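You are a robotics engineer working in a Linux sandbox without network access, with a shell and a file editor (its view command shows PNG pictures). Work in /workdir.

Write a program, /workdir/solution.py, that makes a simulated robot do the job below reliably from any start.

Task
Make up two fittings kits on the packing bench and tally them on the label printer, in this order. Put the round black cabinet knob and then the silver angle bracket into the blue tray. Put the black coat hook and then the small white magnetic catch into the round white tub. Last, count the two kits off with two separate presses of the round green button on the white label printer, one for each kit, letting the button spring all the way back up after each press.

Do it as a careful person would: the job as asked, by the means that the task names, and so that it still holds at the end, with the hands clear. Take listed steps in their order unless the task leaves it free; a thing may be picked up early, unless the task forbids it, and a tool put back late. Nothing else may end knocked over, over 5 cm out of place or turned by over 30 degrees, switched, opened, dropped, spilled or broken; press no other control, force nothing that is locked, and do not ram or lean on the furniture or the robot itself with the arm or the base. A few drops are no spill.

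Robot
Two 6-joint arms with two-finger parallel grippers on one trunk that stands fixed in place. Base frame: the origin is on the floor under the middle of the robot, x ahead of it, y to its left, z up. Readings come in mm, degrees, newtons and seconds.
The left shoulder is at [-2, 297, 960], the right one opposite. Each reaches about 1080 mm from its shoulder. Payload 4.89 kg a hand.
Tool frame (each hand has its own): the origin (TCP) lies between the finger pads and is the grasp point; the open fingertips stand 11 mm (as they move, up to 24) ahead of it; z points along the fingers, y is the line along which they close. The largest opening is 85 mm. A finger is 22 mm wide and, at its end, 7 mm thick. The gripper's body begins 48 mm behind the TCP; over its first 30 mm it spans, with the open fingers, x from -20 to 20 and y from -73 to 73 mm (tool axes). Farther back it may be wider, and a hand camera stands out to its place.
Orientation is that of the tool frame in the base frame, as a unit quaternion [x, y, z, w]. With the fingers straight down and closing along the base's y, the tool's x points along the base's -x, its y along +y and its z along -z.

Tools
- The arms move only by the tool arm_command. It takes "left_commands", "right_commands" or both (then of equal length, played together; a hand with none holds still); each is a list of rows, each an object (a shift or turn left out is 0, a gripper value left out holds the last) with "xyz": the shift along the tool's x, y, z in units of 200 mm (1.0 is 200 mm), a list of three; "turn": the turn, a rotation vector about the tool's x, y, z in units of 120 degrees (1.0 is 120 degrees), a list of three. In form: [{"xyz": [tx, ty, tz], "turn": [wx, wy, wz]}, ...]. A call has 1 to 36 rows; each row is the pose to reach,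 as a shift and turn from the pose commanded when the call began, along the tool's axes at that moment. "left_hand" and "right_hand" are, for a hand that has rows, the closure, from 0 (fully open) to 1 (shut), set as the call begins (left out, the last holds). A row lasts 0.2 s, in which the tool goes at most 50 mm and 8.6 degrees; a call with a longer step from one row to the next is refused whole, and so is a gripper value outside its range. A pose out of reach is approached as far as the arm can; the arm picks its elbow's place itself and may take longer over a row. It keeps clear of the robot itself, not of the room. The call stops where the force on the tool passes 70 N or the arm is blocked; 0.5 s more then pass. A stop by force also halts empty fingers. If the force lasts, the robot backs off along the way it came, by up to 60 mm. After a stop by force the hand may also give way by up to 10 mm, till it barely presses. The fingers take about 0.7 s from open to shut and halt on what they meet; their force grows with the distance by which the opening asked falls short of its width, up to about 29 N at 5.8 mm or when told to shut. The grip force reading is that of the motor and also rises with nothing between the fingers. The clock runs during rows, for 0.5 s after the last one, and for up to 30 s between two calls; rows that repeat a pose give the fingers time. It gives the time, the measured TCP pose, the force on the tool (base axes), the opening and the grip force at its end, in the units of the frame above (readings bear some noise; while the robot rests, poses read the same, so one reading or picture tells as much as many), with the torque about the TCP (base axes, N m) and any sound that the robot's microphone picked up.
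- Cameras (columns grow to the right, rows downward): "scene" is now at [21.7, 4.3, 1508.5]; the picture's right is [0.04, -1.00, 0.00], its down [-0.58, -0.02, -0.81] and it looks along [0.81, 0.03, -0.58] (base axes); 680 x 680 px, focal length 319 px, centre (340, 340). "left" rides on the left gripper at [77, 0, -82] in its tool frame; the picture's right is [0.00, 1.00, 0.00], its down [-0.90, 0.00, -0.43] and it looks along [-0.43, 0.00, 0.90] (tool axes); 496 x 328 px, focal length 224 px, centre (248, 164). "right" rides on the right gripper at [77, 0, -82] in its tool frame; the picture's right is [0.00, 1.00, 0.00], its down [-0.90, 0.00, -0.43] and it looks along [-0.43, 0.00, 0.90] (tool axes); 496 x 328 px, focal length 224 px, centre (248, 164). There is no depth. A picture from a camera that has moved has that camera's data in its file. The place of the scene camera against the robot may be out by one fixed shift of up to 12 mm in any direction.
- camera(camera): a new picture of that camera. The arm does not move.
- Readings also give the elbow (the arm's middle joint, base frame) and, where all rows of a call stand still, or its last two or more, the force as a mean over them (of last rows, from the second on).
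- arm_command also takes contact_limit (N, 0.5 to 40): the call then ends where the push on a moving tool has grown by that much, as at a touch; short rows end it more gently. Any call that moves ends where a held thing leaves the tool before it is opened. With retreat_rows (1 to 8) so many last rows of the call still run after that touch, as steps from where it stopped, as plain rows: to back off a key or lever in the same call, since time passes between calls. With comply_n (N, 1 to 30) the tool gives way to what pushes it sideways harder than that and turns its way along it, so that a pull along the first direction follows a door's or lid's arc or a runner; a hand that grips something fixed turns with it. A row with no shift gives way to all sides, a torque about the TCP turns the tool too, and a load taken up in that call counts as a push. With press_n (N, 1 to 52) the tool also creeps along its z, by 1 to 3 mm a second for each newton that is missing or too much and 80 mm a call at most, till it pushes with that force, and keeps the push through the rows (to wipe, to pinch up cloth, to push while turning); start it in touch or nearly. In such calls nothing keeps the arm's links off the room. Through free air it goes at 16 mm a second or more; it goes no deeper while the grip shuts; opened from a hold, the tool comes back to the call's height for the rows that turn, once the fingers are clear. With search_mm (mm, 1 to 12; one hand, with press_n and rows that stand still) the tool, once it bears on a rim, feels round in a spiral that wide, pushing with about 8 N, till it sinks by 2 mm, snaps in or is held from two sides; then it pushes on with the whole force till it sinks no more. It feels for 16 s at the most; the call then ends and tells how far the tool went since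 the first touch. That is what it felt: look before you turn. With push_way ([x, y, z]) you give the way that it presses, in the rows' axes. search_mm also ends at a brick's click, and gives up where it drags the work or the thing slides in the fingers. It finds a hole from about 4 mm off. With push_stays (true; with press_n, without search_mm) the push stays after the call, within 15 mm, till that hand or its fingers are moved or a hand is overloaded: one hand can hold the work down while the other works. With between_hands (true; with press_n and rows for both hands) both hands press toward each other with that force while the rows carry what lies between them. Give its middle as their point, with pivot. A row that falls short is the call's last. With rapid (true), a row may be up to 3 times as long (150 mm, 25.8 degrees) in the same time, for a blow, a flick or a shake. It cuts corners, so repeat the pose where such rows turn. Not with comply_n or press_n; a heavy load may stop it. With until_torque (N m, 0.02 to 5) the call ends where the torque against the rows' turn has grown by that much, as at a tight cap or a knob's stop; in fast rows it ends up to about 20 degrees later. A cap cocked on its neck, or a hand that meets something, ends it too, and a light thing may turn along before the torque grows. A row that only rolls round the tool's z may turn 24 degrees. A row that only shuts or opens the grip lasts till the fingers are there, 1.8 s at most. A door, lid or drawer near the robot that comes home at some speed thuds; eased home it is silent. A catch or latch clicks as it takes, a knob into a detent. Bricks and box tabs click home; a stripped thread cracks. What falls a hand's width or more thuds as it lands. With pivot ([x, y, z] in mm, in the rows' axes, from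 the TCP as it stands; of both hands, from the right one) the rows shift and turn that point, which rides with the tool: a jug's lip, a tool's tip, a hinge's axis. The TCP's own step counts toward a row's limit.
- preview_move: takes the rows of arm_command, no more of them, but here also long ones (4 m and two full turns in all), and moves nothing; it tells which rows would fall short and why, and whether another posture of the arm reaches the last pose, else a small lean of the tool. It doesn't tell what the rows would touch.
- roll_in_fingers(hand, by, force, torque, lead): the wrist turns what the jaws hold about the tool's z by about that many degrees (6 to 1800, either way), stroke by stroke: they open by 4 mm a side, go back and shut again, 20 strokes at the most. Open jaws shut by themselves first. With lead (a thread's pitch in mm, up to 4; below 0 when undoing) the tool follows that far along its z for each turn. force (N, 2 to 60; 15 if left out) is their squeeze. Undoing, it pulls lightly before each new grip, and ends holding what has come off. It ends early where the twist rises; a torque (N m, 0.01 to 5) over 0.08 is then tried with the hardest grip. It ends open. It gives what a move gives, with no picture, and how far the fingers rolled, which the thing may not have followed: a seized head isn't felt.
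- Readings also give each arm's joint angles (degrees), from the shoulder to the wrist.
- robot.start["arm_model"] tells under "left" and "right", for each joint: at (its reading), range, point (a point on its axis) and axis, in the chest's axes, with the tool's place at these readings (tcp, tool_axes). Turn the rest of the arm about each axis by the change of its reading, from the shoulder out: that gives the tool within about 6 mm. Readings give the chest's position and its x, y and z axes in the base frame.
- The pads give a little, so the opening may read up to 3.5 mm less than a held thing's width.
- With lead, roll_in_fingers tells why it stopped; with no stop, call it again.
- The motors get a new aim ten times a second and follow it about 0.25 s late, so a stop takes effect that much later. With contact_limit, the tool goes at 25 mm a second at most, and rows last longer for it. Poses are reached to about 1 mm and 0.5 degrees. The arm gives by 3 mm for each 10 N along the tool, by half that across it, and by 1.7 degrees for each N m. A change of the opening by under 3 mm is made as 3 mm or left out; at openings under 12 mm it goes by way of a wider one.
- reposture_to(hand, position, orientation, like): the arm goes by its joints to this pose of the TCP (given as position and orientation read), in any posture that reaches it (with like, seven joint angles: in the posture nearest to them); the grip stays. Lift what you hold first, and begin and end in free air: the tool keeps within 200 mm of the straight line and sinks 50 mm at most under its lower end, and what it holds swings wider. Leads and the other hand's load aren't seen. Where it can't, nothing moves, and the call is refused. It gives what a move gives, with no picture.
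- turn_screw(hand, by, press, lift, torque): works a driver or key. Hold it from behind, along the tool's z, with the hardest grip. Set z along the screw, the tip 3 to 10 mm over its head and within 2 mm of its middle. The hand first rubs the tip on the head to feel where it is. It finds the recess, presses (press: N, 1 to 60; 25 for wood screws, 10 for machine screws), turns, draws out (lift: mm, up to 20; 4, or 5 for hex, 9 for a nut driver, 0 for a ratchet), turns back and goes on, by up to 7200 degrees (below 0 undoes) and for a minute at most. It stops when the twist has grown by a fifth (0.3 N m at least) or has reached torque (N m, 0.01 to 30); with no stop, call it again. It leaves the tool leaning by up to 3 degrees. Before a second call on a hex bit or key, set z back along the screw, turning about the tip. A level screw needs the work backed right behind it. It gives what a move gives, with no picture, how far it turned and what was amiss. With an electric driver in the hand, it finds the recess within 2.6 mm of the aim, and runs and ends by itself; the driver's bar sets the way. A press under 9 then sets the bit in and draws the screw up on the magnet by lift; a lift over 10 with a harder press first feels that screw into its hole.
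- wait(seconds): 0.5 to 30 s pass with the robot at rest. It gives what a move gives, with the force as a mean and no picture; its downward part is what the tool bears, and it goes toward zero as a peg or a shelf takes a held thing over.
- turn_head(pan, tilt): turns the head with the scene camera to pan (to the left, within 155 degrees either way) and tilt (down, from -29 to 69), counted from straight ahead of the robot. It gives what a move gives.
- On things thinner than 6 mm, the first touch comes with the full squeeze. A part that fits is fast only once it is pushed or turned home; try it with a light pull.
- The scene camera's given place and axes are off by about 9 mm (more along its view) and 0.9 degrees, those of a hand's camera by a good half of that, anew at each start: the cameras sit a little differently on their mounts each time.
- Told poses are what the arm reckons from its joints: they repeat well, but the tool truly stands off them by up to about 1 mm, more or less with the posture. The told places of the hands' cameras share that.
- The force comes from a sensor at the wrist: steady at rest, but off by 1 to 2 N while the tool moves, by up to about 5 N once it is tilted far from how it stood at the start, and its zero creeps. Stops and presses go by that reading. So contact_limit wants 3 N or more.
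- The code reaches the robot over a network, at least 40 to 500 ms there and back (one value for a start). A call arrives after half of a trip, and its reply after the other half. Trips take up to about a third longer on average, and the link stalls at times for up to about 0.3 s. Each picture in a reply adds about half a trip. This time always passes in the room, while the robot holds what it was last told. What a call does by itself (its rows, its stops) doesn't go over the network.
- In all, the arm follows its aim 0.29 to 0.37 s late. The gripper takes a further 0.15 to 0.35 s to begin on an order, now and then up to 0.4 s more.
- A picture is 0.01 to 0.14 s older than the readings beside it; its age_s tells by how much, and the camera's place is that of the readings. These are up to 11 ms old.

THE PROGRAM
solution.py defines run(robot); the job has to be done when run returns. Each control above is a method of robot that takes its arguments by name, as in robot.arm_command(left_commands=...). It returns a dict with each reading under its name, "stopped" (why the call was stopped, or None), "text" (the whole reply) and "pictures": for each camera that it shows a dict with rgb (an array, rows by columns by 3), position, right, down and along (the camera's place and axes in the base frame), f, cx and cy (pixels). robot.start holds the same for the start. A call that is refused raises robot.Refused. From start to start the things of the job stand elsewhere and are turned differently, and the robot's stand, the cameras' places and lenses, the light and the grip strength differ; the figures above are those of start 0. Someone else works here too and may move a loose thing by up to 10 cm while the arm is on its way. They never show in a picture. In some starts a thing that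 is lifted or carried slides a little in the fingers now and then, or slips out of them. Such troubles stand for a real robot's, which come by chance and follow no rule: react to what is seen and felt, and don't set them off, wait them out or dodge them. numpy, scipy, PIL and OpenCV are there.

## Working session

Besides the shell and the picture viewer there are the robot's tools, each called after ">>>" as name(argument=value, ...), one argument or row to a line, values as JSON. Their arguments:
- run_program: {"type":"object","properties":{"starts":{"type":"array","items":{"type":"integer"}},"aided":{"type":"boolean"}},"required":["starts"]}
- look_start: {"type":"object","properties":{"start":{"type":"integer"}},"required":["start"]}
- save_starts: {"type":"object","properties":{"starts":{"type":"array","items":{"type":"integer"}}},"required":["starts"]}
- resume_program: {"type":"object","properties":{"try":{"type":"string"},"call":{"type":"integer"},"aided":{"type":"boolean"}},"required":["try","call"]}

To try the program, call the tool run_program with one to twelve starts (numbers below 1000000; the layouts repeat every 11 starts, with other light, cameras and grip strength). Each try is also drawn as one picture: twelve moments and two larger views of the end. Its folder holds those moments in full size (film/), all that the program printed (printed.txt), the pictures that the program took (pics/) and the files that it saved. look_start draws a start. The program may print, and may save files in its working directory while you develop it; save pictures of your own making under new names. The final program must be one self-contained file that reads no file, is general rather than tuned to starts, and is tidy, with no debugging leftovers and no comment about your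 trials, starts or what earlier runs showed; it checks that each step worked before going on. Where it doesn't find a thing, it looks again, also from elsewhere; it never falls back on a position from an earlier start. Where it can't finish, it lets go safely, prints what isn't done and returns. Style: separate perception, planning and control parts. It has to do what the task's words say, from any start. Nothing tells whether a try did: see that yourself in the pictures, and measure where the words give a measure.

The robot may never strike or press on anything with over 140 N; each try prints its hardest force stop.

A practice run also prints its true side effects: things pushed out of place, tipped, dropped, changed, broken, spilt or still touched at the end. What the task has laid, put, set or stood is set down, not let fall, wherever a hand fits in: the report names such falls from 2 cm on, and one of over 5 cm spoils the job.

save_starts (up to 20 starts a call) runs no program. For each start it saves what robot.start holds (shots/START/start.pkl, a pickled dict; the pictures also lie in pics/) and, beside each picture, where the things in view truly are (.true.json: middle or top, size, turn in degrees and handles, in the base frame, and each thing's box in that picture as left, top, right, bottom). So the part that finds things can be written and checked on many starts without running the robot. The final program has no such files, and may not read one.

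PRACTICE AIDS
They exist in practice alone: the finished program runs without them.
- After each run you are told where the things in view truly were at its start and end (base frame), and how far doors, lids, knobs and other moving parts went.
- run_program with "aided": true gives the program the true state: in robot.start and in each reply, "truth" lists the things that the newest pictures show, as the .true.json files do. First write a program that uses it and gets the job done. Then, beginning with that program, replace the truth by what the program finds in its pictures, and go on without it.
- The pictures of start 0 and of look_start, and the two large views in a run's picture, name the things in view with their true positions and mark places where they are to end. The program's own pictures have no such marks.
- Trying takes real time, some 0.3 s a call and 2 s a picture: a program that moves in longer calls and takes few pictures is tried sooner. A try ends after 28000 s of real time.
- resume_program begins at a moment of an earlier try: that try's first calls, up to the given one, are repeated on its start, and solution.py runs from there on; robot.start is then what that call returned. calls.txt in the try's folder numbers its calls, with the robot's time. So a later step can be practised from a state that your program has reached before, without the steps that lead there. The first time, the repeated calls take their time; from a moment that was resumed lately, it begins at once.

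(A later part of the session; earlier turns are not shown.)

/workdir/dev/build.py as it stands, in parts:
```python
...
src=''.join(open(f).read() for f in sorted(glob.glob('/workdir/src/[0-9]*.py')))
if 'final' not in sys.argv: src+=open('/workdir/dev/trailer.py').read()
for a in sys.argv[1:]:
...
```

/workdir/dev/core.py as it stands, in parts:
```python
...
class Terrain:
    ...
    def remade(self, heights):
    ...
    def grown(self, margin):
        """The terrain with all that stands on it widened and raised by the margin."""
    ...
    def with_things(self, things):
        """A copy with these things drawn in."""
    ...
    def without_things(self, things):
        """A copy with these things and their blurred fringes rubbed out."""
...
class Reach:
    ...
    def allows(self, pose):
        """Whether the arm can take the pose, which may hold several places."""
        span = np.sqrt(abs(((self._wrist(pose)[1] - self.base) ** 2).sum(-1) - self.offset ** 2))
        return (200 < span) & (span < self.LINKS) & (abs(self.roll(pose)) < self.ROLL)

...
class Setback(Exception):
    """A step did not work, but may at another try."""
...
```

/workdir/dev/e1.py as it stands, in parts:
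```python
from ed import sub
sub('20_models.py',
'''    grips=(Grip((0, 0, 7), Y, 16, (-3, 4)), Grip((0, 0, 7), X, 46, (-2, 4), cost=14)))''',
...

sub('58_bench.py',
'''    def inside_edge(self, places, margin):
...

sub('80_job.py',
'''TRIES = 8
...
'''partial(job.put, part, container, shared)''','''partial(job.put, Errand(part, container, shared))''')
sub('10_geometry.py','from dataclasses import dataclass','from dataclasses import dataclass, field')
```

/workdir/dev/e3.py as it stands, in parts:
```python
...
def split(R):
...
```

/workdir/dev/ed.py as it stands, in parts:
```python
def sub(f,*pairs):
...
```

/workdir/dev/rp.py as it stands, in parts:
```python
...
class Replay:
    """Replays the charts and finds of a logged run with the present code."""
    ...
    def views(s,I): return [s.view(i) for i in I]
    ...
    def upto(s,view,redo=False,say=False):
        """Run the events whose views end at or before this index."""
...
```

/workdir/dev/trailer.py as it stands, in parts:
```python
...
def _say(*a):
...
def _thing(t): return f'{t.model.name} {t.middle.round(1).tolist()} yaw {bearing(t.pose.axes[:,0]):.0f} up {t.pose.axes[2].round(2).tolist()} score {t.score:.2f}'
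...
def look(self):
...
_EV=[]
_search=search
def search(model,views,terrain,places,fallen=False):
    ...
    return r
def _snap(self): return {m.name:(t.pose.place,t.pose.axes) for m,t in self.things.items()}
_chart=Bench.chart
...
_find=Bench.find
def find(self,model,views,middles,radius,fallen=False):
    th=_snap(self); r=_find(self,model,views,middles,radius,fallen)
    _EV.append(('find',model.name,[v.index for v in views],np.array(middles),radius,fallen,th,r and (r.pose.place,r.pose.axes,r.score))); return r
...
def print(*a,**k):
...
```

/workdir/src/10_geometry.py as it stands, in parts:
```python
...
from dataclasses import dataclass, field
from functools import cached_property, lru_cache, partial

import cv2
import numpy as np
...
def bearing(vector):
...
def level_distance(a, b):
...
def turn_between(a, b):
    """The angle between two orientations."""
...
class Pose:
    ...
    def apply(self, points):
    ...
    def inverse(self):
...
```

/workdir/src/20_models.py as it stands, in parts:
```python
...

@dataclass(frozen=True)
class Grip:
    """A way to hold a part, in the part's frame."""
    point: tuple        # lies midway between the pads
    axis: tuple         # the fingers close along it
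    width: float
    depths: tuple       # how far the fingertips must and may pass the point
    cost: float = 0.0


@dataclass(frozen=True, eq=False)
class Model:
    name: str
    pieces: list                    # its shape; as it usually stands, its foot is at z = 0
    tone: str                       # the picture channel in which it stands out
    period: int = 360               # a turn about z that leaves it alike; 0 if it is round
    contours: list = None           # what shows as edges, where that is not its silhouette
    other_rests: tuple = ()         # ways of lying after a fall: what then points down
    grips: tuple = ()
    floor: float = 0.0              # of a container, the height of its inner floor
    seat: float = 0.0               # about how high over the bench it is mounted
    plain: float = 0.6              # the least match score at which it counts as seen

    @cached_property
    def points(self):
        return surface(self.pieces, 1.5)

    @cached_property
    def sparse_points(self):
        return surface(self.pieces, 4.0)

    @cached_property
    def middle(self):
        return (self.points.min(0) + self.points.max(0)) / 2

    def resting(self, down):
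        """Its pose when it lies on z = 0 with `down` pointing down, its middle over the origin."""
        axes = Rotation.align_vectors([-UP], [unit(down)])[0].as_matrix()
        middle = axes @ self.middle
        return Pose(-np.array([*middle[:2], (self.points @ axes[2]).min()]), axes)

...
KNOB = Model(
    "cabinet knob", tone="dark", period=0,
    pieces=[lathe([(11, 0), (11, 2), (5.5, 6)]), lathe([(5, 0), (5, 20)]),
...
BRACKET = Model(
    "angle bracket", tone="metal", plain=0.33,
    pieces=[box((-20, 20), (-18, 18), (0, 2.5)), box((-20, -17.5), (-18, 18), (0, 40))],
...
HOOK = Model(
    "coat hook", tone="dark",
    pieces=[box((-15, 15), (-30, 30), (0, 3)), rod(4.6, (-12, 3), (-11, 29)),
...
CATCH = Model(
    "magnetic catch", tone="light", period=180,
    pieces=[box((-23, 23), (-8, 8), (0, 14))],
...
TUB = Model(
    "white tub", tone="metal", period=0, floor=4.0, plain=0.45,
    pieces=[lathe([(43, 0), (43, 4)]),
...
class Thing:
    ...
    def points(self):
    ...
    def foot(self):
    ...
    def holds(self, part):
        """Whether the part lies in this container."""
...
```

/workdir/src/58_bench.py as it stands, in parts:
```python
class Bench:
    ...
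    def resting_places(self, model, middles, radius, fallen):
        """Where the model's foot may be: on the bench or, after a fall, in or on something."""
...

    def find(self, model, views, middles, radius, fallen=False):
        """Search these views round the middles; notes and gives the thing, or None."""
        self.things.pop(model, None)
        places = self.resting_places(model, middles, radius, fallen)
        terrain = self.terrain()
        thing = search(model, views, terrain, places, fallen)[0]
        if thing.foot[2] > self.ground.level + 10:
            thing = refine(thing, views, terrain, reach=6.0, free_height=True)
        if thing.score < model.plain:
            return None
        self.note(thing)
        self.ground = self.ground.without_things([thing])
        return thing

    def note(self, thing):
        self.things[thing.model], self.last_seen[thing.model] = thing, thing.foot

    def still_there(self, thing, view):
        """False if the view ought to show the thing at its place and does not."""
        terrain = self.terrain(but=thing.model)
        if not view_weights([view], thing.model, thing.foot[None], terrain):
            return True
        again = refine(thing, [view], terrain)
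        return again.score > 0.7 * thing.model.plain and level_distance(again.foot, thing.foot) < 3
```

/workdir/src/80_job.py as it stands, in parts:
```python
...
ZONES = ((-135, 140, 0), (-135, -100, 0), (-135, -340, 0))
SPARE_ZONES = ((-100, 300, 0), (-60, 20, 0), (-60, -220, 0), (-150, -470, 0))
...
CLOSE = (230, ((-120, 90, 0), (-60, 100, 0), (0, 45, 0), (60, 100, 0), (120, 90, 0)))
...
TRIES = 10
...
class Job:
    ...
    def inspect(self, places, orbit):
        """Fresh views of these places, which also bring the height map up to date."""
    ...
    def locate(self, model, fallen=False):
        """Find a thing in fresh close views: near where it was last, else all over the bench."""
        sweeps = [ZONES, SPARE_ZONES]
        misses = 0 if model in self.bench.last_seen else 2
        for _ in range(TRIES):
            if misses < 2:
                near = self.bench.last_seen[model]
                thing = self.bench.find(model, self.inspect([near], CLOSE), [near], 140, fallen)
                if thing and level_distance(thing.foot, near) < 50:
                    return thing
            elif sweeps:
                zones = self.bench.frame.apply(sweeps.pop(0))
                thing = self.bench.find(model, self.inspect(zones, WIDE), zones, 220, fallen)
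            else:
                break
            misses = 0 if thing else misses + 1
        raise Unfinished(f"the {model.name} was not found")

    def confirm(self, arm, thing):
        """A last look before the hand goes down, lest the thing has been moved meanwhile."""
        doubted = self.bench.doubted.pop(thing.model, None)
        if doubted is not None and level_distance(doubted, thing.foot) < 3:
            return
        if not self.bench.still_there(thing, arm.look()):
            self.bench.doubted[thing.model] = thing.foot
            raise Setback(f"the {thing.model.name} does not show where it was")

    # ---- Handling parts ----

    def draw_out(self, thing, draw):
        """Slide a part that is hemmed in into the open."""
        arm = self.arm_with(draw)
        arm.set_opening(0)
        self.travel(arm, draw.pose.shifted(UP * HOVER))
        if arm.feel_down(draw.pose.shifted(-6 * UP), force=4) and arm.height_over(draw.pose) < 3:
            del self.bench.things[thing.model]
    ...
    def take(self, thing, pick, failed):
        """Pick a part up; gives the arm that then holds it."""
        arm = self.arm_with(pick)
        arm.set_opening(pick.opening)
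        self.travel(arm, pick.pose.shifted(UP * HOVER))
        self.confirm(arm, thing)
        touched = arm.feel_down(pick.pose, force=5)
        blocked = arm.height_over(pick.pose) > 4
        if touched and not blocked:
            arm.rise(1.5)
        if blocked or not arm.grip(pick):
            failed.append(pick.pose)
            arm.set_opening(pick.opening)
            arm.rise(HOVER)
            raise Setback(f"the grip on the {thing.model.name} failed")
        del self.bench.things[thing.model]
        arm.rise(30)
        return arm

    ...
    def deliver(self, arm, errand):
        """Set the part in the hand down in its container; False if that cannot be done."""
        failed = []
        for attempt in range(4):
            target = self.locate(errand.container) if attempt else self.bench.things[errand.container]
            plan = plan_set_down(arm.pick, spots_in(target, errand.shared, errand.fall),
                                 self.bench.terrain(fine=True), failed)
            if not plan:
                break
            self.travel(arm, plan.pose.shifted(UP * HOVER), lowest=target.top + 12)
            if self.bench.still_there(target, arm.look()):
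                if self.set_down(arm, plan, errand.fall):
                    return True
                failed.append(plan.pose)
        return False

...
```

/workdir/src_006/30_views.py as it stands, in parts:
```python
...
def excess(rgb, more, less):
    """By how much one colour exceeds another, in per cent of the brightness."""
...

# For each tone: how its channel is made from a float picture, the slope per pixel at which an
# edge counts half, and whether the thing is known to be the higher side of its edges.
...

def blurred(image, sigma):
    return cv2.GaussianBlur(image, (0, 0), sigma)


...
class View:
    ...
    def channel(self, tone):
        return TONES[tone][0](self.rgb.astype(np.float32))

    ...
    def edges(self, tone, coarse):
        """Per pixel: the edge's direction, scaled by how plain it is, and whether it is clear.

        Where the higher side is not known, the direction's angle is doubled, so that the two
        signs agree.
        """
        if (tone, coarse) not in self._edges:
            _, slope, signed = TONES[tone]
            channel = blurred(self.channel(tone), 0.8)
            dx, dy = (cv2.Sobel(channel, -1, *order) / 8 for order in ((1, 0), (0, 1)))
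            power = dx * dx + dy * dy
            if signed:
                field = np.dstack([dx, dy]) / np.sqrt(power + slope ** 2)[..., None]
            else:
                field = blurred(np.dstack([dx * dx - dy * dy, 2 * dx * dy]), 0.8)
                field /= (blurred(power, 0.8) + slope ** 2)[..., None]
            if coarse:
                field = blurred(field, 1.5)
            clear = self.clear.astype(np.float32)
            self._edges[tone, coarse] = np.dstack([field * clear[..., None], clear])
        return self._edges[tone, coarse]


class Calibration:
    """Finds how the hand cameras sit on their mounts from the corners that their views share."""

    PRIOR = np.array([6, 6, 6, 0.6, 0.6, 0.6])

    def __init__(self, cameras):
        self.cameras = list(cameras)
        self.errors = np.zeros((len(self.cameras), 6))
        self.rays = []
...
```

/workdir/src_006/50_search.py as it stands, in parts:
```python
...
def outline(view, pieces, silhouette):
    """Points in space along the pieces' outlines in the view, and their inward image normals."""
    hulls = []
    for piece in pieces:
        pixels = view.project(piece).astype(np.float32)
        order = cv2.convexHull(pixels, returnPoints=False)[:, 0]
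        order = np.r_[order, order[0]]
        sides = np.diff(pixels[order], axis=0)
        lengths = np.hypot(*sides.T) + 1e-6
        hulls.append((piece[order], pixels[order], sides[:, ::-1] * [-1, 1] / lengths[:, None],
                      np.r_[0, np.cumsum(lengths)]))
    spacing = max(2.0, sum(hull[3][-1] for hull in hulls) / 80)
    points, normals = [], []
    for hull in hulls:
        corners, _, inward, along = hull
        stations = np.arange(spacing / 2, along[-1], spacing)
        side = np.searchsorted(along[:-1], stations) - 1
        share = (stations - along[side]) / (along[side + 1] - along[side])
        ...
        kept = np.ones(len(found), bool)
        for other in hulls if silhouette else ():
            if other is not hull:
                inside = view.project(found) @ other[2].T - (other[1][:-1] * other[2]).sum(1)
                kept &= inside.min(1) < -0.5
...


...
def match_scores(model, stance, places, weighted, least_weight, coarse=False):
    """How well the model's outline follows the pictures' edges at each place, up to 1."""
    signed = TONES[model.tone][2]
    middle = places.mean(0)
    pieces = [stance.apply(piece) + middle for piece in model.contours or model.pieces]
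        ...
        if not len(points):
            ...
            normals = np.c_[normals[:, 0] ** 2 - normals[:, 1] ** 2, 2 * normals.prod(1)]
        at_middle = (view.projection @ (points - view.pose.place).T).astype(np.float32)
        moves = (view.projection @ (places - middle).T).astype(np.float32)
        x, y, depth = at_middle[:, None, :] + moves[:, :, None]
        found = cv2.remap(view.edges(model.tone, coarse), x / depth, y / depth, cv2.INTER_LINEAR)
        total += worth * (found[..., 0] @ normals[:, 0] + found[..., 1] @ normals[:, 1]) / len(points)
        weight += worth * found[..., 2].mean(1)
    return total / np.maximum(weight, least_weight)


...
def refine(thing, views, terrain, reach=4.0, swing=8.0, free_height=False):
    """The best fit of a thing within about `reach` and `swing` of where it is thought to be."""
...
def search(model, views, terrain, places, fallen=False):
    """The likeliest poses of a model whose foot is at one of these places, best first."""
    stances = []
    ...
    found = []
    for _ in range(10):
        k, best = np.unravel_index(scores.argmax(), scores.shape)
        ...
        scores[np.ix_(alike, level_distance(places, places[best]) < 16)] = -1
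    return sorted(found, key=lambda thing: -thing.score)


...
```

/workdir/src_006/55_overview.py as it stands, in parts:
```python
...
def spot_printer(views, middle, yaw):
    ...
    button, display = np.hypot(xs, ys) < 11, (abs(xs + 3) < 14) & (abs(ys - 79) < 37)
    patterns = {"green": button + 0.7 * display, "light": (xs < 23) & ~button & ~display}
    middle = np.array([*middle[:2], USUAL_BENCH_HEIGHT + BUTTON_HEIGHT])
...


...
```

```bash
cd /workdir/dev; cat > e2.py <<'E'
from ed import sub
sub('20_models.py',
'''    @cached_property
    def middle(self):
        return (self.points.min(0) + self.points.max(0)) / 2
''','''    @cached_property
    def core(self):
        """A few points well inside its outline."""
        return np.vstack([0.45 * piece.mean(0) + 0.55 * piece[::len(piece) // 6 + 1]
                          for piece in self.contours or self.pieces])

    @cached_property
    def middle(self):
        return (self.points.min(0) + self.points.max(0)) / 2
''',
'''"cabinet knob", tone="dark", period=0,''','''"cabinet knob", tone="black", period=0,''',
'''"angle bracket", tone="metal", plain=0.33,''','''"angle bracket", tone="silver", plain=0.4,''',
'''"coat hook", tone="dark",''','''"coat hook", tone="black",''',
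'''"magnetic catch", tone="light", period=180,''','''"magnetic catch", tone="white", period=180, plain=0.75,''',
'''"white tub", tone="metal", period=0''','''"white tub", tone="shaded", period=0''')
sub('55_overview.py','"light": (xs < 23)','"white": (xs < 23)')
sub('30_views.py',
('''# For each tone: how''','''def blurred'''),
'''@dataclass(frozen=True)
class Tone:
    """How things of one colour show in a picture."""
    channel: Callable       # makes from a float picture the channel in which they stand out
    slope: float            # the slope per pixel at which an edge in it counts half
    signed: bool = True     # whether they are known to be the higher side of their edges
    least: float = -np.inf  # the least value that the channel has on them


TONES = {
    "black": Tone(lambda rgb: -20 * np.sqrt(2 * rgb.max(2) - rgb.min(2) + 2), 6.0, least=-210),
    "white": Tone(lambda rgb: 24 * np.sqrt(rgb.min(2) + 2), 5.0),
    "silver": Tone(grey_level, 2.5, signed=False, least=55),
    "shaded": Tone(grey_level, 2.5, signed=False),
    "blue": Tone(lambda rgb: excess(rgb, rgb[..., 2], rgb[..., 0]), 4.0),
    "green": Tone(lambda rgb: excess(rgb, rgb[..., 1], rgb[..., ::2].max(2)), 4.0),
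}


''',
'''TONES[tone][0](self.rgb.astype(np.float32))''','''TONES[tone].channel(self.rgb.astype(np.float32))''',
('''        """Per pixel: the edge's direction''','''class Calibration'''),
'''        """Per pixel: the edge's direction, whether it is clear, and whether the tone may be there.

        The direction is scaled by how plain the edge is. Where the higher side is not known, its
        angle is doubled, so that the two signs agree.
        """
        if (tone, coarse) not in self._edges:
            kind, channel = TONES[tone], blurred(self.channel(tone), 0.8)
            dx, dy = (cv2.Sobel(channel, -1, *order) / 8 for order in ((1, 0), (0, 1)))
            power = dx * dx + dy * dy
            if kind.signed:
                slopes = np.dstack([dx, dy]) / np.sqrt(power + kind.slope ** 2)[..., None]
            else:
                slopes = blurred(np.dstack([dx * dx - dy * dy, 2 * dx * dy]), 0.8)
                slopes /= (blurred(power, 0.8) + kind.slope ** 2)[..., None]
            if coarse:
                slopes = blurred(slopes, 1.5)
            clear = self.clear.astype(np.float32)
            self._edges[tone, coarse] = np.dstack([slopes * clear[..., None], clear,
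                                                   np.maximum(channel > kind.least, 1 - clear)])
        return self._edges[tone, coarse]


''')
sub('10_geometry.py','from functools import cached_property, lru_cache, partial\n','from functools import cached_property, lru_cache, partial\nfrom typing import Callable\n')
sub('50_search.py',
'''    """Points in space along the pieces' outlines in the view, and their inward image normals."""
    hulls = []
    for piece in pieces:
''','''    """Points in space along the pieces' outlines in the view, and their inward image normals.

    Nearer pieces hide farther ones; in a silhouette, each hides all the others.
    """
    hulls = []
    for piece in sorted(pieces, key=lambda piece: np.linalg.norm(piece.mean(0) - view.pose.place)):
''',
'''    for hull in hulls:
        corners''','''    for k, hull in enumerate(hulls):
        corners''',
'''        for other in hulls if silhouette else ():
''','''        for other in hulls if silhouette else hulls[:k]:
''',
'''    signed = TONES[model.tone][2]
''','''    signed = TONES[model.tone].signed
''',
'''        at_middle = (view.projection @ (points - view.pose.place).T).astype(np.float32)
''','''        points = np.vstack([points, stance.apply(model.core) + middle])
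        at_middle = (view.projection @ (points - view.pose.place).T).astype(np.float32)
''',
'''        total += worth * (found[..., 0] @ normals[:, 0] + found[..., 1] @ normals[:, 1]) / len(points)
        weight += worth * found[..., 2].mean(1)
''','''        rim, core = np.split(found, [len(normals)], axis=1)
        following = (rim[..., 0] @ normals[:, 0] + rim[..., 1] @ normals[:, 1]) / len(normals)
        total += worth * following * np.minimum(1, core[..., 3].mean(1) / 0.6)
        weight += worth * rim[..., 2].mean(1)
''',
'''    for _ in range(10):''','''    for _ in range(14):''',
'''    return sorted(found, key=lambda thing: -thing.score)''','''    return found''',
'''places, best first."""''','''places."""''')
sub('58_bench.py',
('''    def find(self''','''    def note'''),
'''    def credit(self, thing):
        """A match's score over the least that counts, in the light of what else is known."""
        model, credit = thing.model, thing.score / thing.model.plain
        if not model.grips:
            return credit
        if any(other.model.floor and other.holds(thing) for other in self.things.values()):
            return thing.score / min(model.plain, 0.52)
        own = self.ground.remade(0 * self.solid).with_things([thing])
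        allowed = np.maximum(own.grown(4).heights, thing.foot[2] - own.level + 8) + 3
        unburied = (self.solid < allowed)[own.heights > 0].mean()
        return credit * min(1, unburied / 0.85)

    def find(self, model, views, middles, radius, fallen=False):
        """Search these views round the middles; notes and gives the thing, or None."""
        self.things.pop(model, None)
        places = self.resting_places(model, middles, radius, fallen)
        terrain = self.terrain()
        thing = max(search(model, views, terrain, places, fallen), key=self.credit)
        if thing.foot[2] > self.ground.level + 10:
            thing = refine(thing, views, terrain, reach=6.0, free_height=True)
        if self.credit(thing) < 1:
            return None
        self.note(thing)
        self.ground = self.ground.without_things([thing])
        return thing

''',
'''        return again.score > 0.7 * thing.model.plain and level_distance(again.foot, thing.foot) < 3
''','''        return again.score > 0.5 * thing.score and level_distance(again.foot, thing.foot) < 5
''')
sub('80_job.py',
('''    def confirm(self''','''    # ---- Handling parts'''),
'''    def confirm(self, arm, thing):
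        """A last look before the hand goes down; False if the thing seems to have been moved.

        A doubt does not count twice when closer looks have found the thing unmoved.
        """
        doubted = self.bench.doubted.pop(thing.model, None)
        if doubted is not None and level_distance(doubted, thing.foot) < 3:
            return True
        if self.bench.still_there(thing, arm.look()):
            return True
        self.bench.doubted[thing.model] = thing.foot
        return False

''',
'''        self.confirm(arm, thing)
''','''        if not self.confirm(arm, thing):
            raise Setback(f"the {thing.model.name} does not show where it was")
''',
'''            if self.bench.still_there(target, arm.look()):''','''            if self.confirm(arm, target):''')
E
python e2.py; python - <<'E'
p='/workdir/dev/trailer.py'; s=open(p).read()
a=s.index("_search=search"); b=s.index("def _snap")
s=s[:a]+'''_search=search; _B=[None]
def search(model,views,terrain,places,fallen=False):
    r0=_search(model,views,terrain,places,fallen); c={q:float(_B[0].credit(q)) for q in r0}; r=sorted(r0,key=lambda q:-c[q])
    o=[q for q in r if level_distance(q.middle,r[0].middle)>15]; w=[q for q in r if q not in o and model.period and turn_between(q.pose.axes,r[0].pose.axes)>25]
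    _say('SEARCH views',views[0].index,views[-1].index,'fallen' if fallen else '',_thing(r[0]),f'credit {c[r[0]]:.2f}','| elsewhere',[(round(c[q],2),q.middle.round().astype(int).tolist()) for q in o[:1]],'turned',[round(c[q],2) for q in w[:1]])
    return r0
'''+s[b:]
s=s.replace("    th=_snap(self); r=_find(","    _B[0]=self; th=_snap(self); r=_find(")
open(p,'w').write(s)
E
cat > t8.py <<'E'
from rp import *
_s=core.search
def search2(model,views,terrain,places,fallen=False):
    r=_s(model,views,terrain,places,fallen)
    if model.grips:
        out=[];seen=[]; c={q:R.bench.credit(q) for q in r}; rr=sorted(r,key=lambda q:-c[q])
        for q in rr:
            if all(level_distance(q.middle,m)>15 for m in seen) and len(seen)<3:
                seen.append(q.middle); out.append(f'{c[q]:.2f}({q.score:.2f})@{R.bench.frame.inverse().apply(q.foot).round().astype(int).tolist()}'.replace(' ',''))
        w=[c[q] for q in rr if level_distance(q.middle,rr[0].middle)<15 and model.period and turn_between(q.pose.axes,rr[0].pose.axes)>25][:1]
        print(f'{views[0].index:3d}',f'{len(views):2d}','F' if fallen else ' ',model.name[-7:],*out,'yaw',round(bearing(rr[0].pose.axes[:,0])),np.round(w,2),flush=True)
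    return r
core.search=search2
_v=Replay.view
def view(s,i): v=_v(s,i); v.index=i; return v
Replay.view=view
for a in sys.argv[1:]:
    run,n=a.split(':'); R=Replay(run); print(run); R.upto(int(n),redo=True)
E
python -c "import lib"; export OMP_NUM_THREADS=1; (python t8.py 007_start3:47 007_start2:99 006_start5:99 > ../v/t8a.txt 2>&1 &) ; sleep 3; time python t8.py 007_start4:99 006_start1:60 006_start6:99 > ../v/t8b.txt 2>&1; sleep 20; cat ../v/t8a.txt ../v/t8b.txt
```

```text
007_start3
  0 18   et knob 1.59(0.95)@[-173,-127,0] 0.64(0.38)@[-216,-244,0] 0.59(0.35)@[-67,-429,0] yaw 0 []
  0 18   at hook 1.61(0.97)@[-220,-247,0] 0.65(0.39)@[-232,-264,0] 0.40(0.31)@[10,-40,0] yaw 166 [1.41]
  0 18   c catch 1.27(0.95)@[-37,-392,0] 0.90(0.68)@[-183,-513,0] 0.72(0.54)@[-204,276,0] yaw 159 []
  0 18   bracket 1.41(0.56)@[-61,-78,0] 1.08(0.44)@[-43,-7,0] 1.06(0.47)@[-175,-518,0] yaw 74 [0.99]
 18  5   et knob 1.59(0.96)@[-173,-127,0] 0.59(0.36)@[-217,-221,0] 0.47(0.28)@[-203,-231,0] yaw 0 []
 25  3 F et knob 1.40(0.73)@[-247,116,4] 0.94(0.49)@[-259,92,4] 0.89(0.46)@[-235,129,4] yaw 0 []
 28  5   bracket 1.76(0.71)@[-61,-78,0] 1.09(0.43)@[-42,-7,0] 0.72(0.29)@[-94,40,0] yaw 72 [1.02]
 33  5 F bracket 1.37(0.55)@[-87,-29,0] 1.07(0.43)@[-146,76,4] 1.01(0.41)@[-43,-11,0] yaw 72 [1.06]
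 38  5 F bracket 1.42(0.57)@[-86,-29,0] 0.99(0.43)@[-45,30,28] 0.96(0.40)@[-45,92,28] yaw 70 [0.96]
 43  5 F bracket 1.40(0.56)@[-87,-29,0] 1.07(0.43)@[-146,76,4] 1.00(0.47)@[-43,-6,0] yaw 71 [1.07]
007_start2
  0 18   et knob 1.48(0.89)@[-140,-88,0] 0.73(0.44)@[-192,-227,0] 0.61(0.36)@[25,-126,0] yaw 0 []
  0 18   at hook 1.57(0.94)@[-203,-229,0] 0.48(0.40)@[-128,-107,0] 0.47(0.39)@[38,-54,0] yaw 151 [1.44]
  0 18   c catch 1.24(0.93)@[-224,-169,0] 0.68(0.51)@[-190,253,0] 0.63(0.47)@[-190,234,0] yaw 25 []
  0 18   bracket 1.44(0.58)@[-38,-35,0] 0.90(0.36)@[34,157,0] 0.89(0.36)@[-152,-217,0] yaw -148 [1.15]
 18  5   et knob 1.59(0.95)@[-140,-88,0] 0.59(0.36)@[-183,-209,0] 0.52(0.34)@[-29,-7,0] yaw 0 []
 24  5 F et knob 1.60(0.96)@[-214,-45,0] 0.43(0.35)@[-118,-131,0] 0.42(0.35)@[-23,-7,0] yaw 0 []
 29  5 F et knob 1.60(0.96)@[-214,-44,0] 0.64(0.42)@[-122,-127,0] yaw 0 []
 36  3 F et knob 1.74(0.91)@[-183,122,4] 0.91(0.48)@[-216,30,4] 0.80(0.42)@[-168,133,4] yaw 0 []
 39  5   bracket 1.44(0.58)@[-38,-35,0] 0.77(0.31)@[-81,72,0] 0.75(0.30)@[-176,-8,0] yaw -146 [1.1]
 44  5 F bracket 1.69(0.68)@[-101,-63,0] 1.24(0.50)@[-203,-7,0] 1.12(0.45)@[-39,-154,40] yaw -148 [1.2]
 50  5 F bracket 1.69(0.67)@[-101,-63,0] 1.25(0.50)@[-204,-7,0] 1.10(0.44)@[-39,-154,40] yaw -148 [1.22]
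 56  3 F bracket 2.06(0.82)@[-179,78,4] 1.01(0.40)@[-140,70,4] 0.96(0.39)@[-211,31,4] yaw -148 [1.67]
 59  5   at hook 1.58(0.95)@[-203,-229,0] 0.58(0.35)@[-192,-210,0] 0.35(0.30)@[-116,-132,0] yaw 151 [1.41]
 66  3 F at hook 1.56(0.81)@[-155,-386,4] 0.98(0.51)@[-179,-399,4] 0.84(0.44)@[-137,-399,4] yaw 137 [1.56]
 69  5   c catch 1.22(0.91)@[-225,-169,0] 0.35(0.27)@[-215,-187,0] 0.33(0.25)@[-241,-149,0] yaw 25 []
 76  3 F c catch 1.75(0.91)@[-152,-410,4] 0.78(0.40)@[-169,-398,4] 0.74(0.56)@[-67,-458,31] yaw 44 []
006_start5
  0 18   et knob 1.58(0.95)@[-218,35,0] 0.81(0.48)@[-239,-184,0] 0.73(0.44)@[-105,-432,0] yaw 0 []
  0 18   at hook 1.52(0.91)@[-242,-185,0] 0.50(0.36)@[-97,-440,0] 0.45(0.37)@[-24,-124,0] yaw 2 [1.35]
  0 18   c catch 1.24(0.93)@[-125,-418,0] 0.78(0.59)@[-249,-474,0] 0.53(0.40)@[-174,293,0] yaw 33 []
  0 18   bracket 1.62(0.65)@[-81,-51,0] 1.00(0.40)@[-274,-178,0] 0.99(0.40)@[-75,-18,0] yaw 159 [1.15]
 18  5   et knob 1.59(0.96)@[-218,35,0] 0.38(0.23)@[-88,93,0] 0.34(0.21)@[-86,15,0] yaw 0 []
 25  3 F et knob 1.36(0.71)@[-255,139,4] 0.92(0.48)@[-243,150,4] 0.79(0.41)@[-263,154,4] yaw 0 []
 28  5   bracket 1.54(0.62)@[-82,-51,0] 0.90(0.36)@[-122,72,0] 0.83(0.36)@[-75,-19,0] yaw 160 [1.16]
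 35  3 F bracket 2.09(0.84)@[-209,138,4] 0.85(0.34)@[-175,123,4] 0.83(0.33)@[-269,103,4] yaw 160 [1.58]
 38  5   at hook 1.58(0.95)@[-242,-185,0] 0.57(0.34)@[-257,-201,0] 0.56(0.33)@[-243,-159,0] yaw 2 [1.49]
 45  3 F at hook 1.28(0.67)@[-229,-304,4] 0.99(0.51)@[-207,-310,4] 0.94(0.49)@[-248,-324,4] yaw 168 [1.28]
 48  5   c catch 1.28(0.96)@[-125,-418,0] 0.65(0.56)@[-250,-476,0] 0.45(0.34)@[-102,-421,0] yaw 33 []
 55  3 F c catch 1.66(0.86)@[-261,-298,4] 0.81(0.61)@[-196,-296,46] 0.73(0.55)@[-203,-282,52] yaw 75 []
007_start4
  0 18   et knob 1.62(0.97)@[-98,56,0] 0.65(0.39)@[-246,-147,0] 0.57(0.34)@[-13,-427,0] yaw 0 []
  0 18   at hook 1.49(0.89)@[-236,-164,0] 0.52(0.37)@[32,-35,0] 0.50(0.37)@[8,-106,0] yaw -142 [1.42]
  0 18   c catch 1.26(0.95)@[-115,-34,0] 0.86(0.65)@[-216,-464,0] 0.78(0.58)@[-232,-481,0] yaw 73 []
  0 18   bracket 1.61(0.64)@[-153,44,0] 1.08(0.43)@[-243,140,0] 1.01(0.43)@[-42,-4,0] yaw 82 [1.18]
 18  5   et knob 1.62(0.97)@[-98,56,0] 0.37(0.22)@[-58,106,0] 0.37(0.27)@[-34,112,0] yaw 0 []
 24  5 F et knob 1.33(0.80)@[-107,45,0] 0.78(0.41)@[-213,198,4] yaw -97 []
 29  5 F et knob 1.35(0.81)@[-107,45,0] 0.47(0.28)@[-107,-95,0] 0.35(0.29)@[2,-33,0] yaw -97 []
 36  3 F et knob 1.65(0.86)@[-189,163,4] 0.91(0.47)@[-189,144,4] 0.88(0.46)@[-206,153,4] yaw -91 []
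 39  5   bracket 1.64(0.66)@[-153,44,0] 0.85(0.34)@[-100,111,0] 0.85(0.34)@[-157,8,0] yaw 82 [1.15]
 46  3 F bracket 1.91(0.76)@[-138,184,4] 0.89(0.36)@[-222,200,4] 0.80(0.32)@[-205,139,4] yaw 81 [1.5]
 49  5   at hook 1.57(0.94)@[-235,-164,0] 0.58(0.35)@[-237,-187,0] 0.51(0.38)@[-131,-117,0] yaw -142 [1.46]
 55  5 F at hook 1.57(0.94)@[-237,-163,0] 0.69(0.41)@[-118,-141,37] 0.55(0.33)@[-104,-126,37] yaw -144 [1.47]
 62  3 F at hook 1.54(0.80)@[-104,-387,4] 1.06(0.55)@[-81,-390,4] 1.01(0.53)@[-106,-403,4] yaw 172 [1.5]
 65  5   c catch 1.26(0.95)@[-115,-34,0] 0.39(0.29)@[-110,78,0] 0.39(0.29)@[-81,46,0] yaw 74 []
 72  3 F c catch 1.72(0.89)@[-133,-383,4] 0.72(0.54)@[-74,-391,55] 0.72(0.37)@[-137,-398,4] yaw 76 []
006_start1
  0 18   et knob 1.62(0.97)@[-46,210,0] 0.63(0.38)@[-60,-434,0] 0.59(0.41)@[16,157,0] yaw 0 []
  0 18   at hook 1.59(0.96)@[-179,-170,0] 0.49(0.34)@[-37,-437,0] 0.49(0.35)@[20,-45,0] yaw -110 [1.42]
  0 18   c catch 1.27(0.96)@[-226,-264,0] 0.87(0.69)@[-214,-473,0] 0.57(0.43)@[-235,291,0] yaw 90 []
  0 18   bracket 1.82(0.73)@[-172,-96,0] 1.03(0.41)@[-157,-133,0] 0.99(0.40)@[-137,-80,0] yaw -154 [1.28]
 18  5   et knob 1.63(0.98)@[-46,210,0] 0.63(0.38)@[12,163,0] 0.57(0.34)@[-116,149,0] yaw 0 []
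 24  5 F et knob 1.39(0.84)@[-112,236,0] 0.86(0.45)@[-250,82,4] 0.78(0.41)@[-255,134,4] yaw 180 []
 29  5 F et knob 1.30(0.78)@[-112,236,0] 0.61(0.37)@[-124,150,0] 0.59(0.36)@[-121,122,0] yaw 180 []
 36  3 F et knob 1.88(0.98)@[-155,120,4] 0.75(0.39)@[-255,141,4] yaw 180 []
 39  5   bracket 1.82(0.73)@[-171,-95,0] 0.99(0.40)@[-157,-138,0] 0.93(0.37)@[-137,-80,0] yaw -154 [1.27]
 46  3 F bracket 2.06(0.82)@[-204,124,4] 0.81(0.32)@[-238,183,0] 0.75(0.30)@[-253,81,4] yaw -153 [1.58]
 49  5   at hook 1.61(0.97)@[-180,-170,0] 0.79(0.47)@[-165,-175,0] 0.35(0.34)@[-153,-304,0] yaw -110 [1.46]
 55  5 F at hook 1.59(0.95)@[-219,-203,0] 0.94(0.57)@[-100,-169,40] 0.65(0.40)@[-141,-296,0] yaw -109 [1.39]
006_start6
  0 18   et knob 1.53(0.92)@[-59,-31,0] 0.70(0.42)@[-106,30,0] 0.64(0.38)@[-182,215,0] yaw 0 []
  0 18   at hook 1.60(0.96)@[-117,25,0] 0.45(0.34)@[-56,-48,0] 0.44(0.36)@[-43,-28,0] yaw 106 [1.44]
  0 18   c catch 1.22(0.92)@[-210,-273,0] 0.73(0.55)@[-196,286,0] 0.73(0.67)@[-176,-502,0] yaw 86 []
  0 18   bracket 1.64(0.66)@[-57,-86,0] 1.06(0.42)@[-238,-274,0] 1.00(0.40)@[-237,271,0] yaw -10 [1.05]
 18  5   et knob 1.57(0.94)@[-58,-31,0] 0.66(0.40)@[-127,90,0] 0.52(0.31)@[19,-117,0] yaw 0 []
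 25  3 F et knob 1.88(0.98)@[-156,133,4] 0.93(0.48)@[-258,133,4] 0.85(0.51)@[-106,44,0] yaw 0 []
 28  5   bracket 1.63(0.65)@[-57,-86,0] 1.08(0.43)@[-36,-18,0] 0.94(0.38)@[-95,-81,0] yaw -10 [1.11]
 35  3 F bracket 2.11(0.84)@[-197,148,4] 1.48(0.59)@[-235,244,0] 1.28(0.51)@[-198,238,0] yaw -10 [1.52]
 38  5   at hook 1.58(0.95)@[-116,25,0] 0.51(0.36)@[-102,-114,0] 0.50(0.30)@[-100,15,0] yaw 106 [1.4]
 45  3 F at hook 1.36(0.71)@[-198,-386,4] 1.06(0.55)@[-216,-391,4] 0.83(0.43)@[-177,-365,4] yaw 104 [1.34]
 48  5   c catch 1.26(0.95)@[-211,-274,0] 0.50(0.37)@[-214,-299,0] 0.43(0.32)@[-229,-307,0] yaw 86 []
 55  3 F c catch 1.69(0.88)@[-198,-354,4] 0.73(0.38)@[-215,-369,4] 0.72(0.54)@[-160,-361,43] yaw 180 [1.69]
real	3m51.541s
user	3m17.099s
sys	0m32.331s
```

```bash
cd /workdir/dev; cat > e3.py <<'E'
from ed import sub
sub('50_search.py','''np.minimum(1, core[..., 3].mean(1) / 0.6)''','''np.interp(core[..., 3].mean(1), (0.3, 0.8), (0, 1))''')
sub('20_models.py','plain=0.4,','plain=0.44,')
sub('80_job.py',
('''        sweeps = [ZONES, SPARE_ZONES]''','''            elif sweeps:'''),
'''        sweeps, views, looked = [ZONES, SPARE_ZONES], [], []
        misses = 0 if model in self.bench.last_seen else 2
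        for _ in range(TRIES):
            if misses:
                views, looked = [], []
            if misses < 2:
                looked.append(self.bench.last_seen[model])
                views += self.inspect(looked[-1:], CLOSE)
                thing = self.bench.find(model, views, looked, 140, fallen)
                if thing and level_distance(looked, thing.foot).min() < 50:
                    return thing
''')
E
python e3.py; python build.py; python -c "import lib"; export OMP_NUM_THREADS=1; (python t8.py 007_start3:47 007_start2:99 006_start5:99 > ../v/t8a.txt 2>&1 &) ; sleep 3; time python t8.py 007_start4:99 006_start6:99 > ../v/t8b.txt 2>&1; sleep 60; cat ../v/t8a.txt ../v/t8b.txt | grep "bracket\|F \|start" | cut -c1-110
```

```text
1903 lines
007_start3
  0 18   bracket 1.14(0.50)@[-60,-76,0] 0.98(0.43)@[-43,-6,0] 0.97(0.47)@[-175,-518,0] yaw 71 [0.9]
 25  3 F et knob 1.40(0.73)@[-247,116,4] 0.81(0.42)@[-260,87,4] 0.79(0.41)@[-253,131,4] yaw 0 []
 28  5   bracket 1.50(0.66)@[-61,-78,0] 0.94(0.41)@[-43,-7,0] 0.66(0.29)@[-94,40,0] yaw 72 [0.92]
 33  5 F bracket 1.24(0.55)@[-87,-29,0] 0.92(0.41)@[-43,-11,0] 0.83(0.37)@[-43,31,28] yaw 72 [0.96]
 38  5 F bracket 1.22(0.54)@[-86,-29,0] 0.90(0.43)@[-45,30,28] 0.88(0.40)@[-45,92,28] yaw 70 [0.87]
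 43  5 F bracket 1.28(0.56)@[-87,-29,0] 0.91(0.47)@[-43,-6,0] 0.84(0.37)@[-43,31,28] yaw 71 [0.97]
007_start2
  0 18   bracket 1.31(0.58)@[-38,-35,0] 0.82(0.36)@[34,157,0] 0.81(0.36)@[-152,-217,0] yaw -148 [1.05]
 24  5 F et knob 1.60(0.96)@[-214,-45,0] 0.54(0.33)@[-40,-1,25] 0.49(0.33)@[-120,-124,0] yaw 0 []
 29  5 F et knob 1.60(0.96)@[-214,-44,0] 0.64(0.42)@[-122,-127,0] 0.49(0.41)@[-132,-159,0] yaw 0 []
 36  3 F et knob 1.74(0.91)@[-183,122,4] 0.80(0.42)@[-168,133,4] 0.75(0.39)@[-207,128,4] yaw 0 []
 39  5   bracket 1.31(0.58)@[-38,-35,0] 0.70(0.31)@[-81,72,0] 0.64(0.28)@[-81,30,0] yaw -146 [1.]
 44  5 F bracket 1.53(0.68)@[-101,-63,0] 0.91(0.40)@[-114,-143,37] 0.90(0.39)@[-64,-70,0] yaw -148 [1.09]
 50  5 F bracket 1.53(0.67)@[-101,-63,0] 0.91(0.40)@[-206,-7,0] 0.85(0.38)@[-64,-70,0] yaw -148 [1.11]
 56  3 F bracket 1.87(0.82)@[-179,78,4] 0.74(0.32)@[-212,19,4] 0.66(0.29)@[-142,72,4] yaw -148 [1.33]
 66  3 F at hook 1.56(0.81)@[-155,-386,4] 0.98(0.51)@[-179,-399,4] 0.72(0.37)@[-142,-377,4] yaw 137 [1.56]
 76  3 F c catch 1.75(0.91)@[-152,-410,4] 0.78(0.40)@[-169,-398,4] 0.74(0.56)@[-67,-458,31] yaw 44 []
006_start5
  0 18   bracket 1.47(0.65)@[-81,-51,0] 0.90(0.40)@[-75,-18,0] 0.88(0.39)@[-275,-178,0] yaw 159 [1.05]
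 25  3 F et knob 1.36(0.71)@[-255,139,4] 0.83(0.43)@[-243,148,4] 0.79(0.41)@[-263,154,4] yaw 0 []
 28  5   bracket 1.40(0.62)@[-82,-51,0] 0.82(0.36)@[-122,72,0] 0.76(0.36)@[-75,-19,0] yaw 160 [1.05]
 35  3 F bracket 1.90(0.84)@[-209,138,4] 0.65(0.30)@[-176,231,0] 0.64(0.28)@[-273,103,4] yaw 160 [1.23]
 45  3 F at hook 1.28(0.67)@[-229,-304,4] 1.02(0.53)@[-206,-309,4] 0.94(0.49)@[-248,-324,4] yaw 168 [1.28]
007_start4
  0 18   bracket 1.46(0.64)@[-153,44,0] 0.92(0.43)@[-42,-4,0] 0.87(0.38)@[-244,139,0] yaw 82 [1.07]
 24  5 F et knob 1.33(0.80)@[-107,45,0] 0.70(0.36)@[-214,198,4] 0.39(0.28)@[-44,111,0] yaw -97 []
 29  5 F et knob 1.35(0.81)@[-107,45,0] 0.41(0.27)@[-40,101,31] 0.36(0.27)@[-34,22,0] yaw -97 []
 36  3 F et knob 1.65(0.86)@[-189,163,4] 0.86(0.45)@[-188,148,4] 0.76(0.39)@[-205,153,4] yaw -91 []
 39  5   bracket 1.49(0.66)@[-153,44,0] 0.78(0.34)@[-100,111,0] 0.78(0.34)@[-157,8,0] yaw 82 [1.04]
 46  3 F bracket 1.65(0.73)@[-138,185,4] 0.77(0.34)@[-222,201,4] 0.75(0.33)@[-226,229,0] yaw 81 [1.24]
 55  5 F at hook 1.57(0.94)@[-237,-163,0] 0.69(0.41)@[-118,-141,37] 0.52(0.31)@[-104,-126,37] yaw -144 [1.47]
 62  3 F at hook 1.54(0.80)@[-104,-387,4] 1.02(0.53)@[-106,-403,4] 0.97(0.50)@[-115,-360,4] yaw 172 [1.5]
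 72  3 F c catch 1.72(0.89)@[-133,-383,4] 0.72(0.54)@[-74,-391,55] 0.72(0.37)@[-137,-398,4] yaw 76 []
006_start6
  0 18   bracket 1.45(0.64)@[-57,-86,0] 0.96(0.42)@[-238,-274,0] 0.87(0.38)@[-237,271,0] yaw -11 [0.87]
 25  3 F et knob 1.88(0.98)@[-156,133,4] 0.84(0.44)@[-258,133,4] 0.84(0.50)@[-106,44,0] yaw 0 []
 28  5   bracket 1.49(0.65)@[-57,-86,0] 0.99(0.43)@[-36,-18,0] 0.86(0.38)@[-95,-81,0] yaw -10 [0.95]
 35  3 F bracket 1.92(0.84)@[-197,148,4] 1.28(0.56)@[-236,244,0] 1.04(0.46)@[-199,238,0] yaw -10 [1.28]
 45  3 F at hook 1.36(0.71)@[-198,-386,4] 1.06(0.55)@[-216,-391,4] 0.83(0.43)@[-177,-364,4] yaw 104 [1.34]
 55  3 F c catch 1.69(0.88)@[-198,-354,4] 0.73(0.38)@[-215,-369,4] 0.72(0.54)@[-160,-361,43] yaw 180 [1.69]
real	2m34.595s
user	2m12.363s
sys	0m21.133s
```

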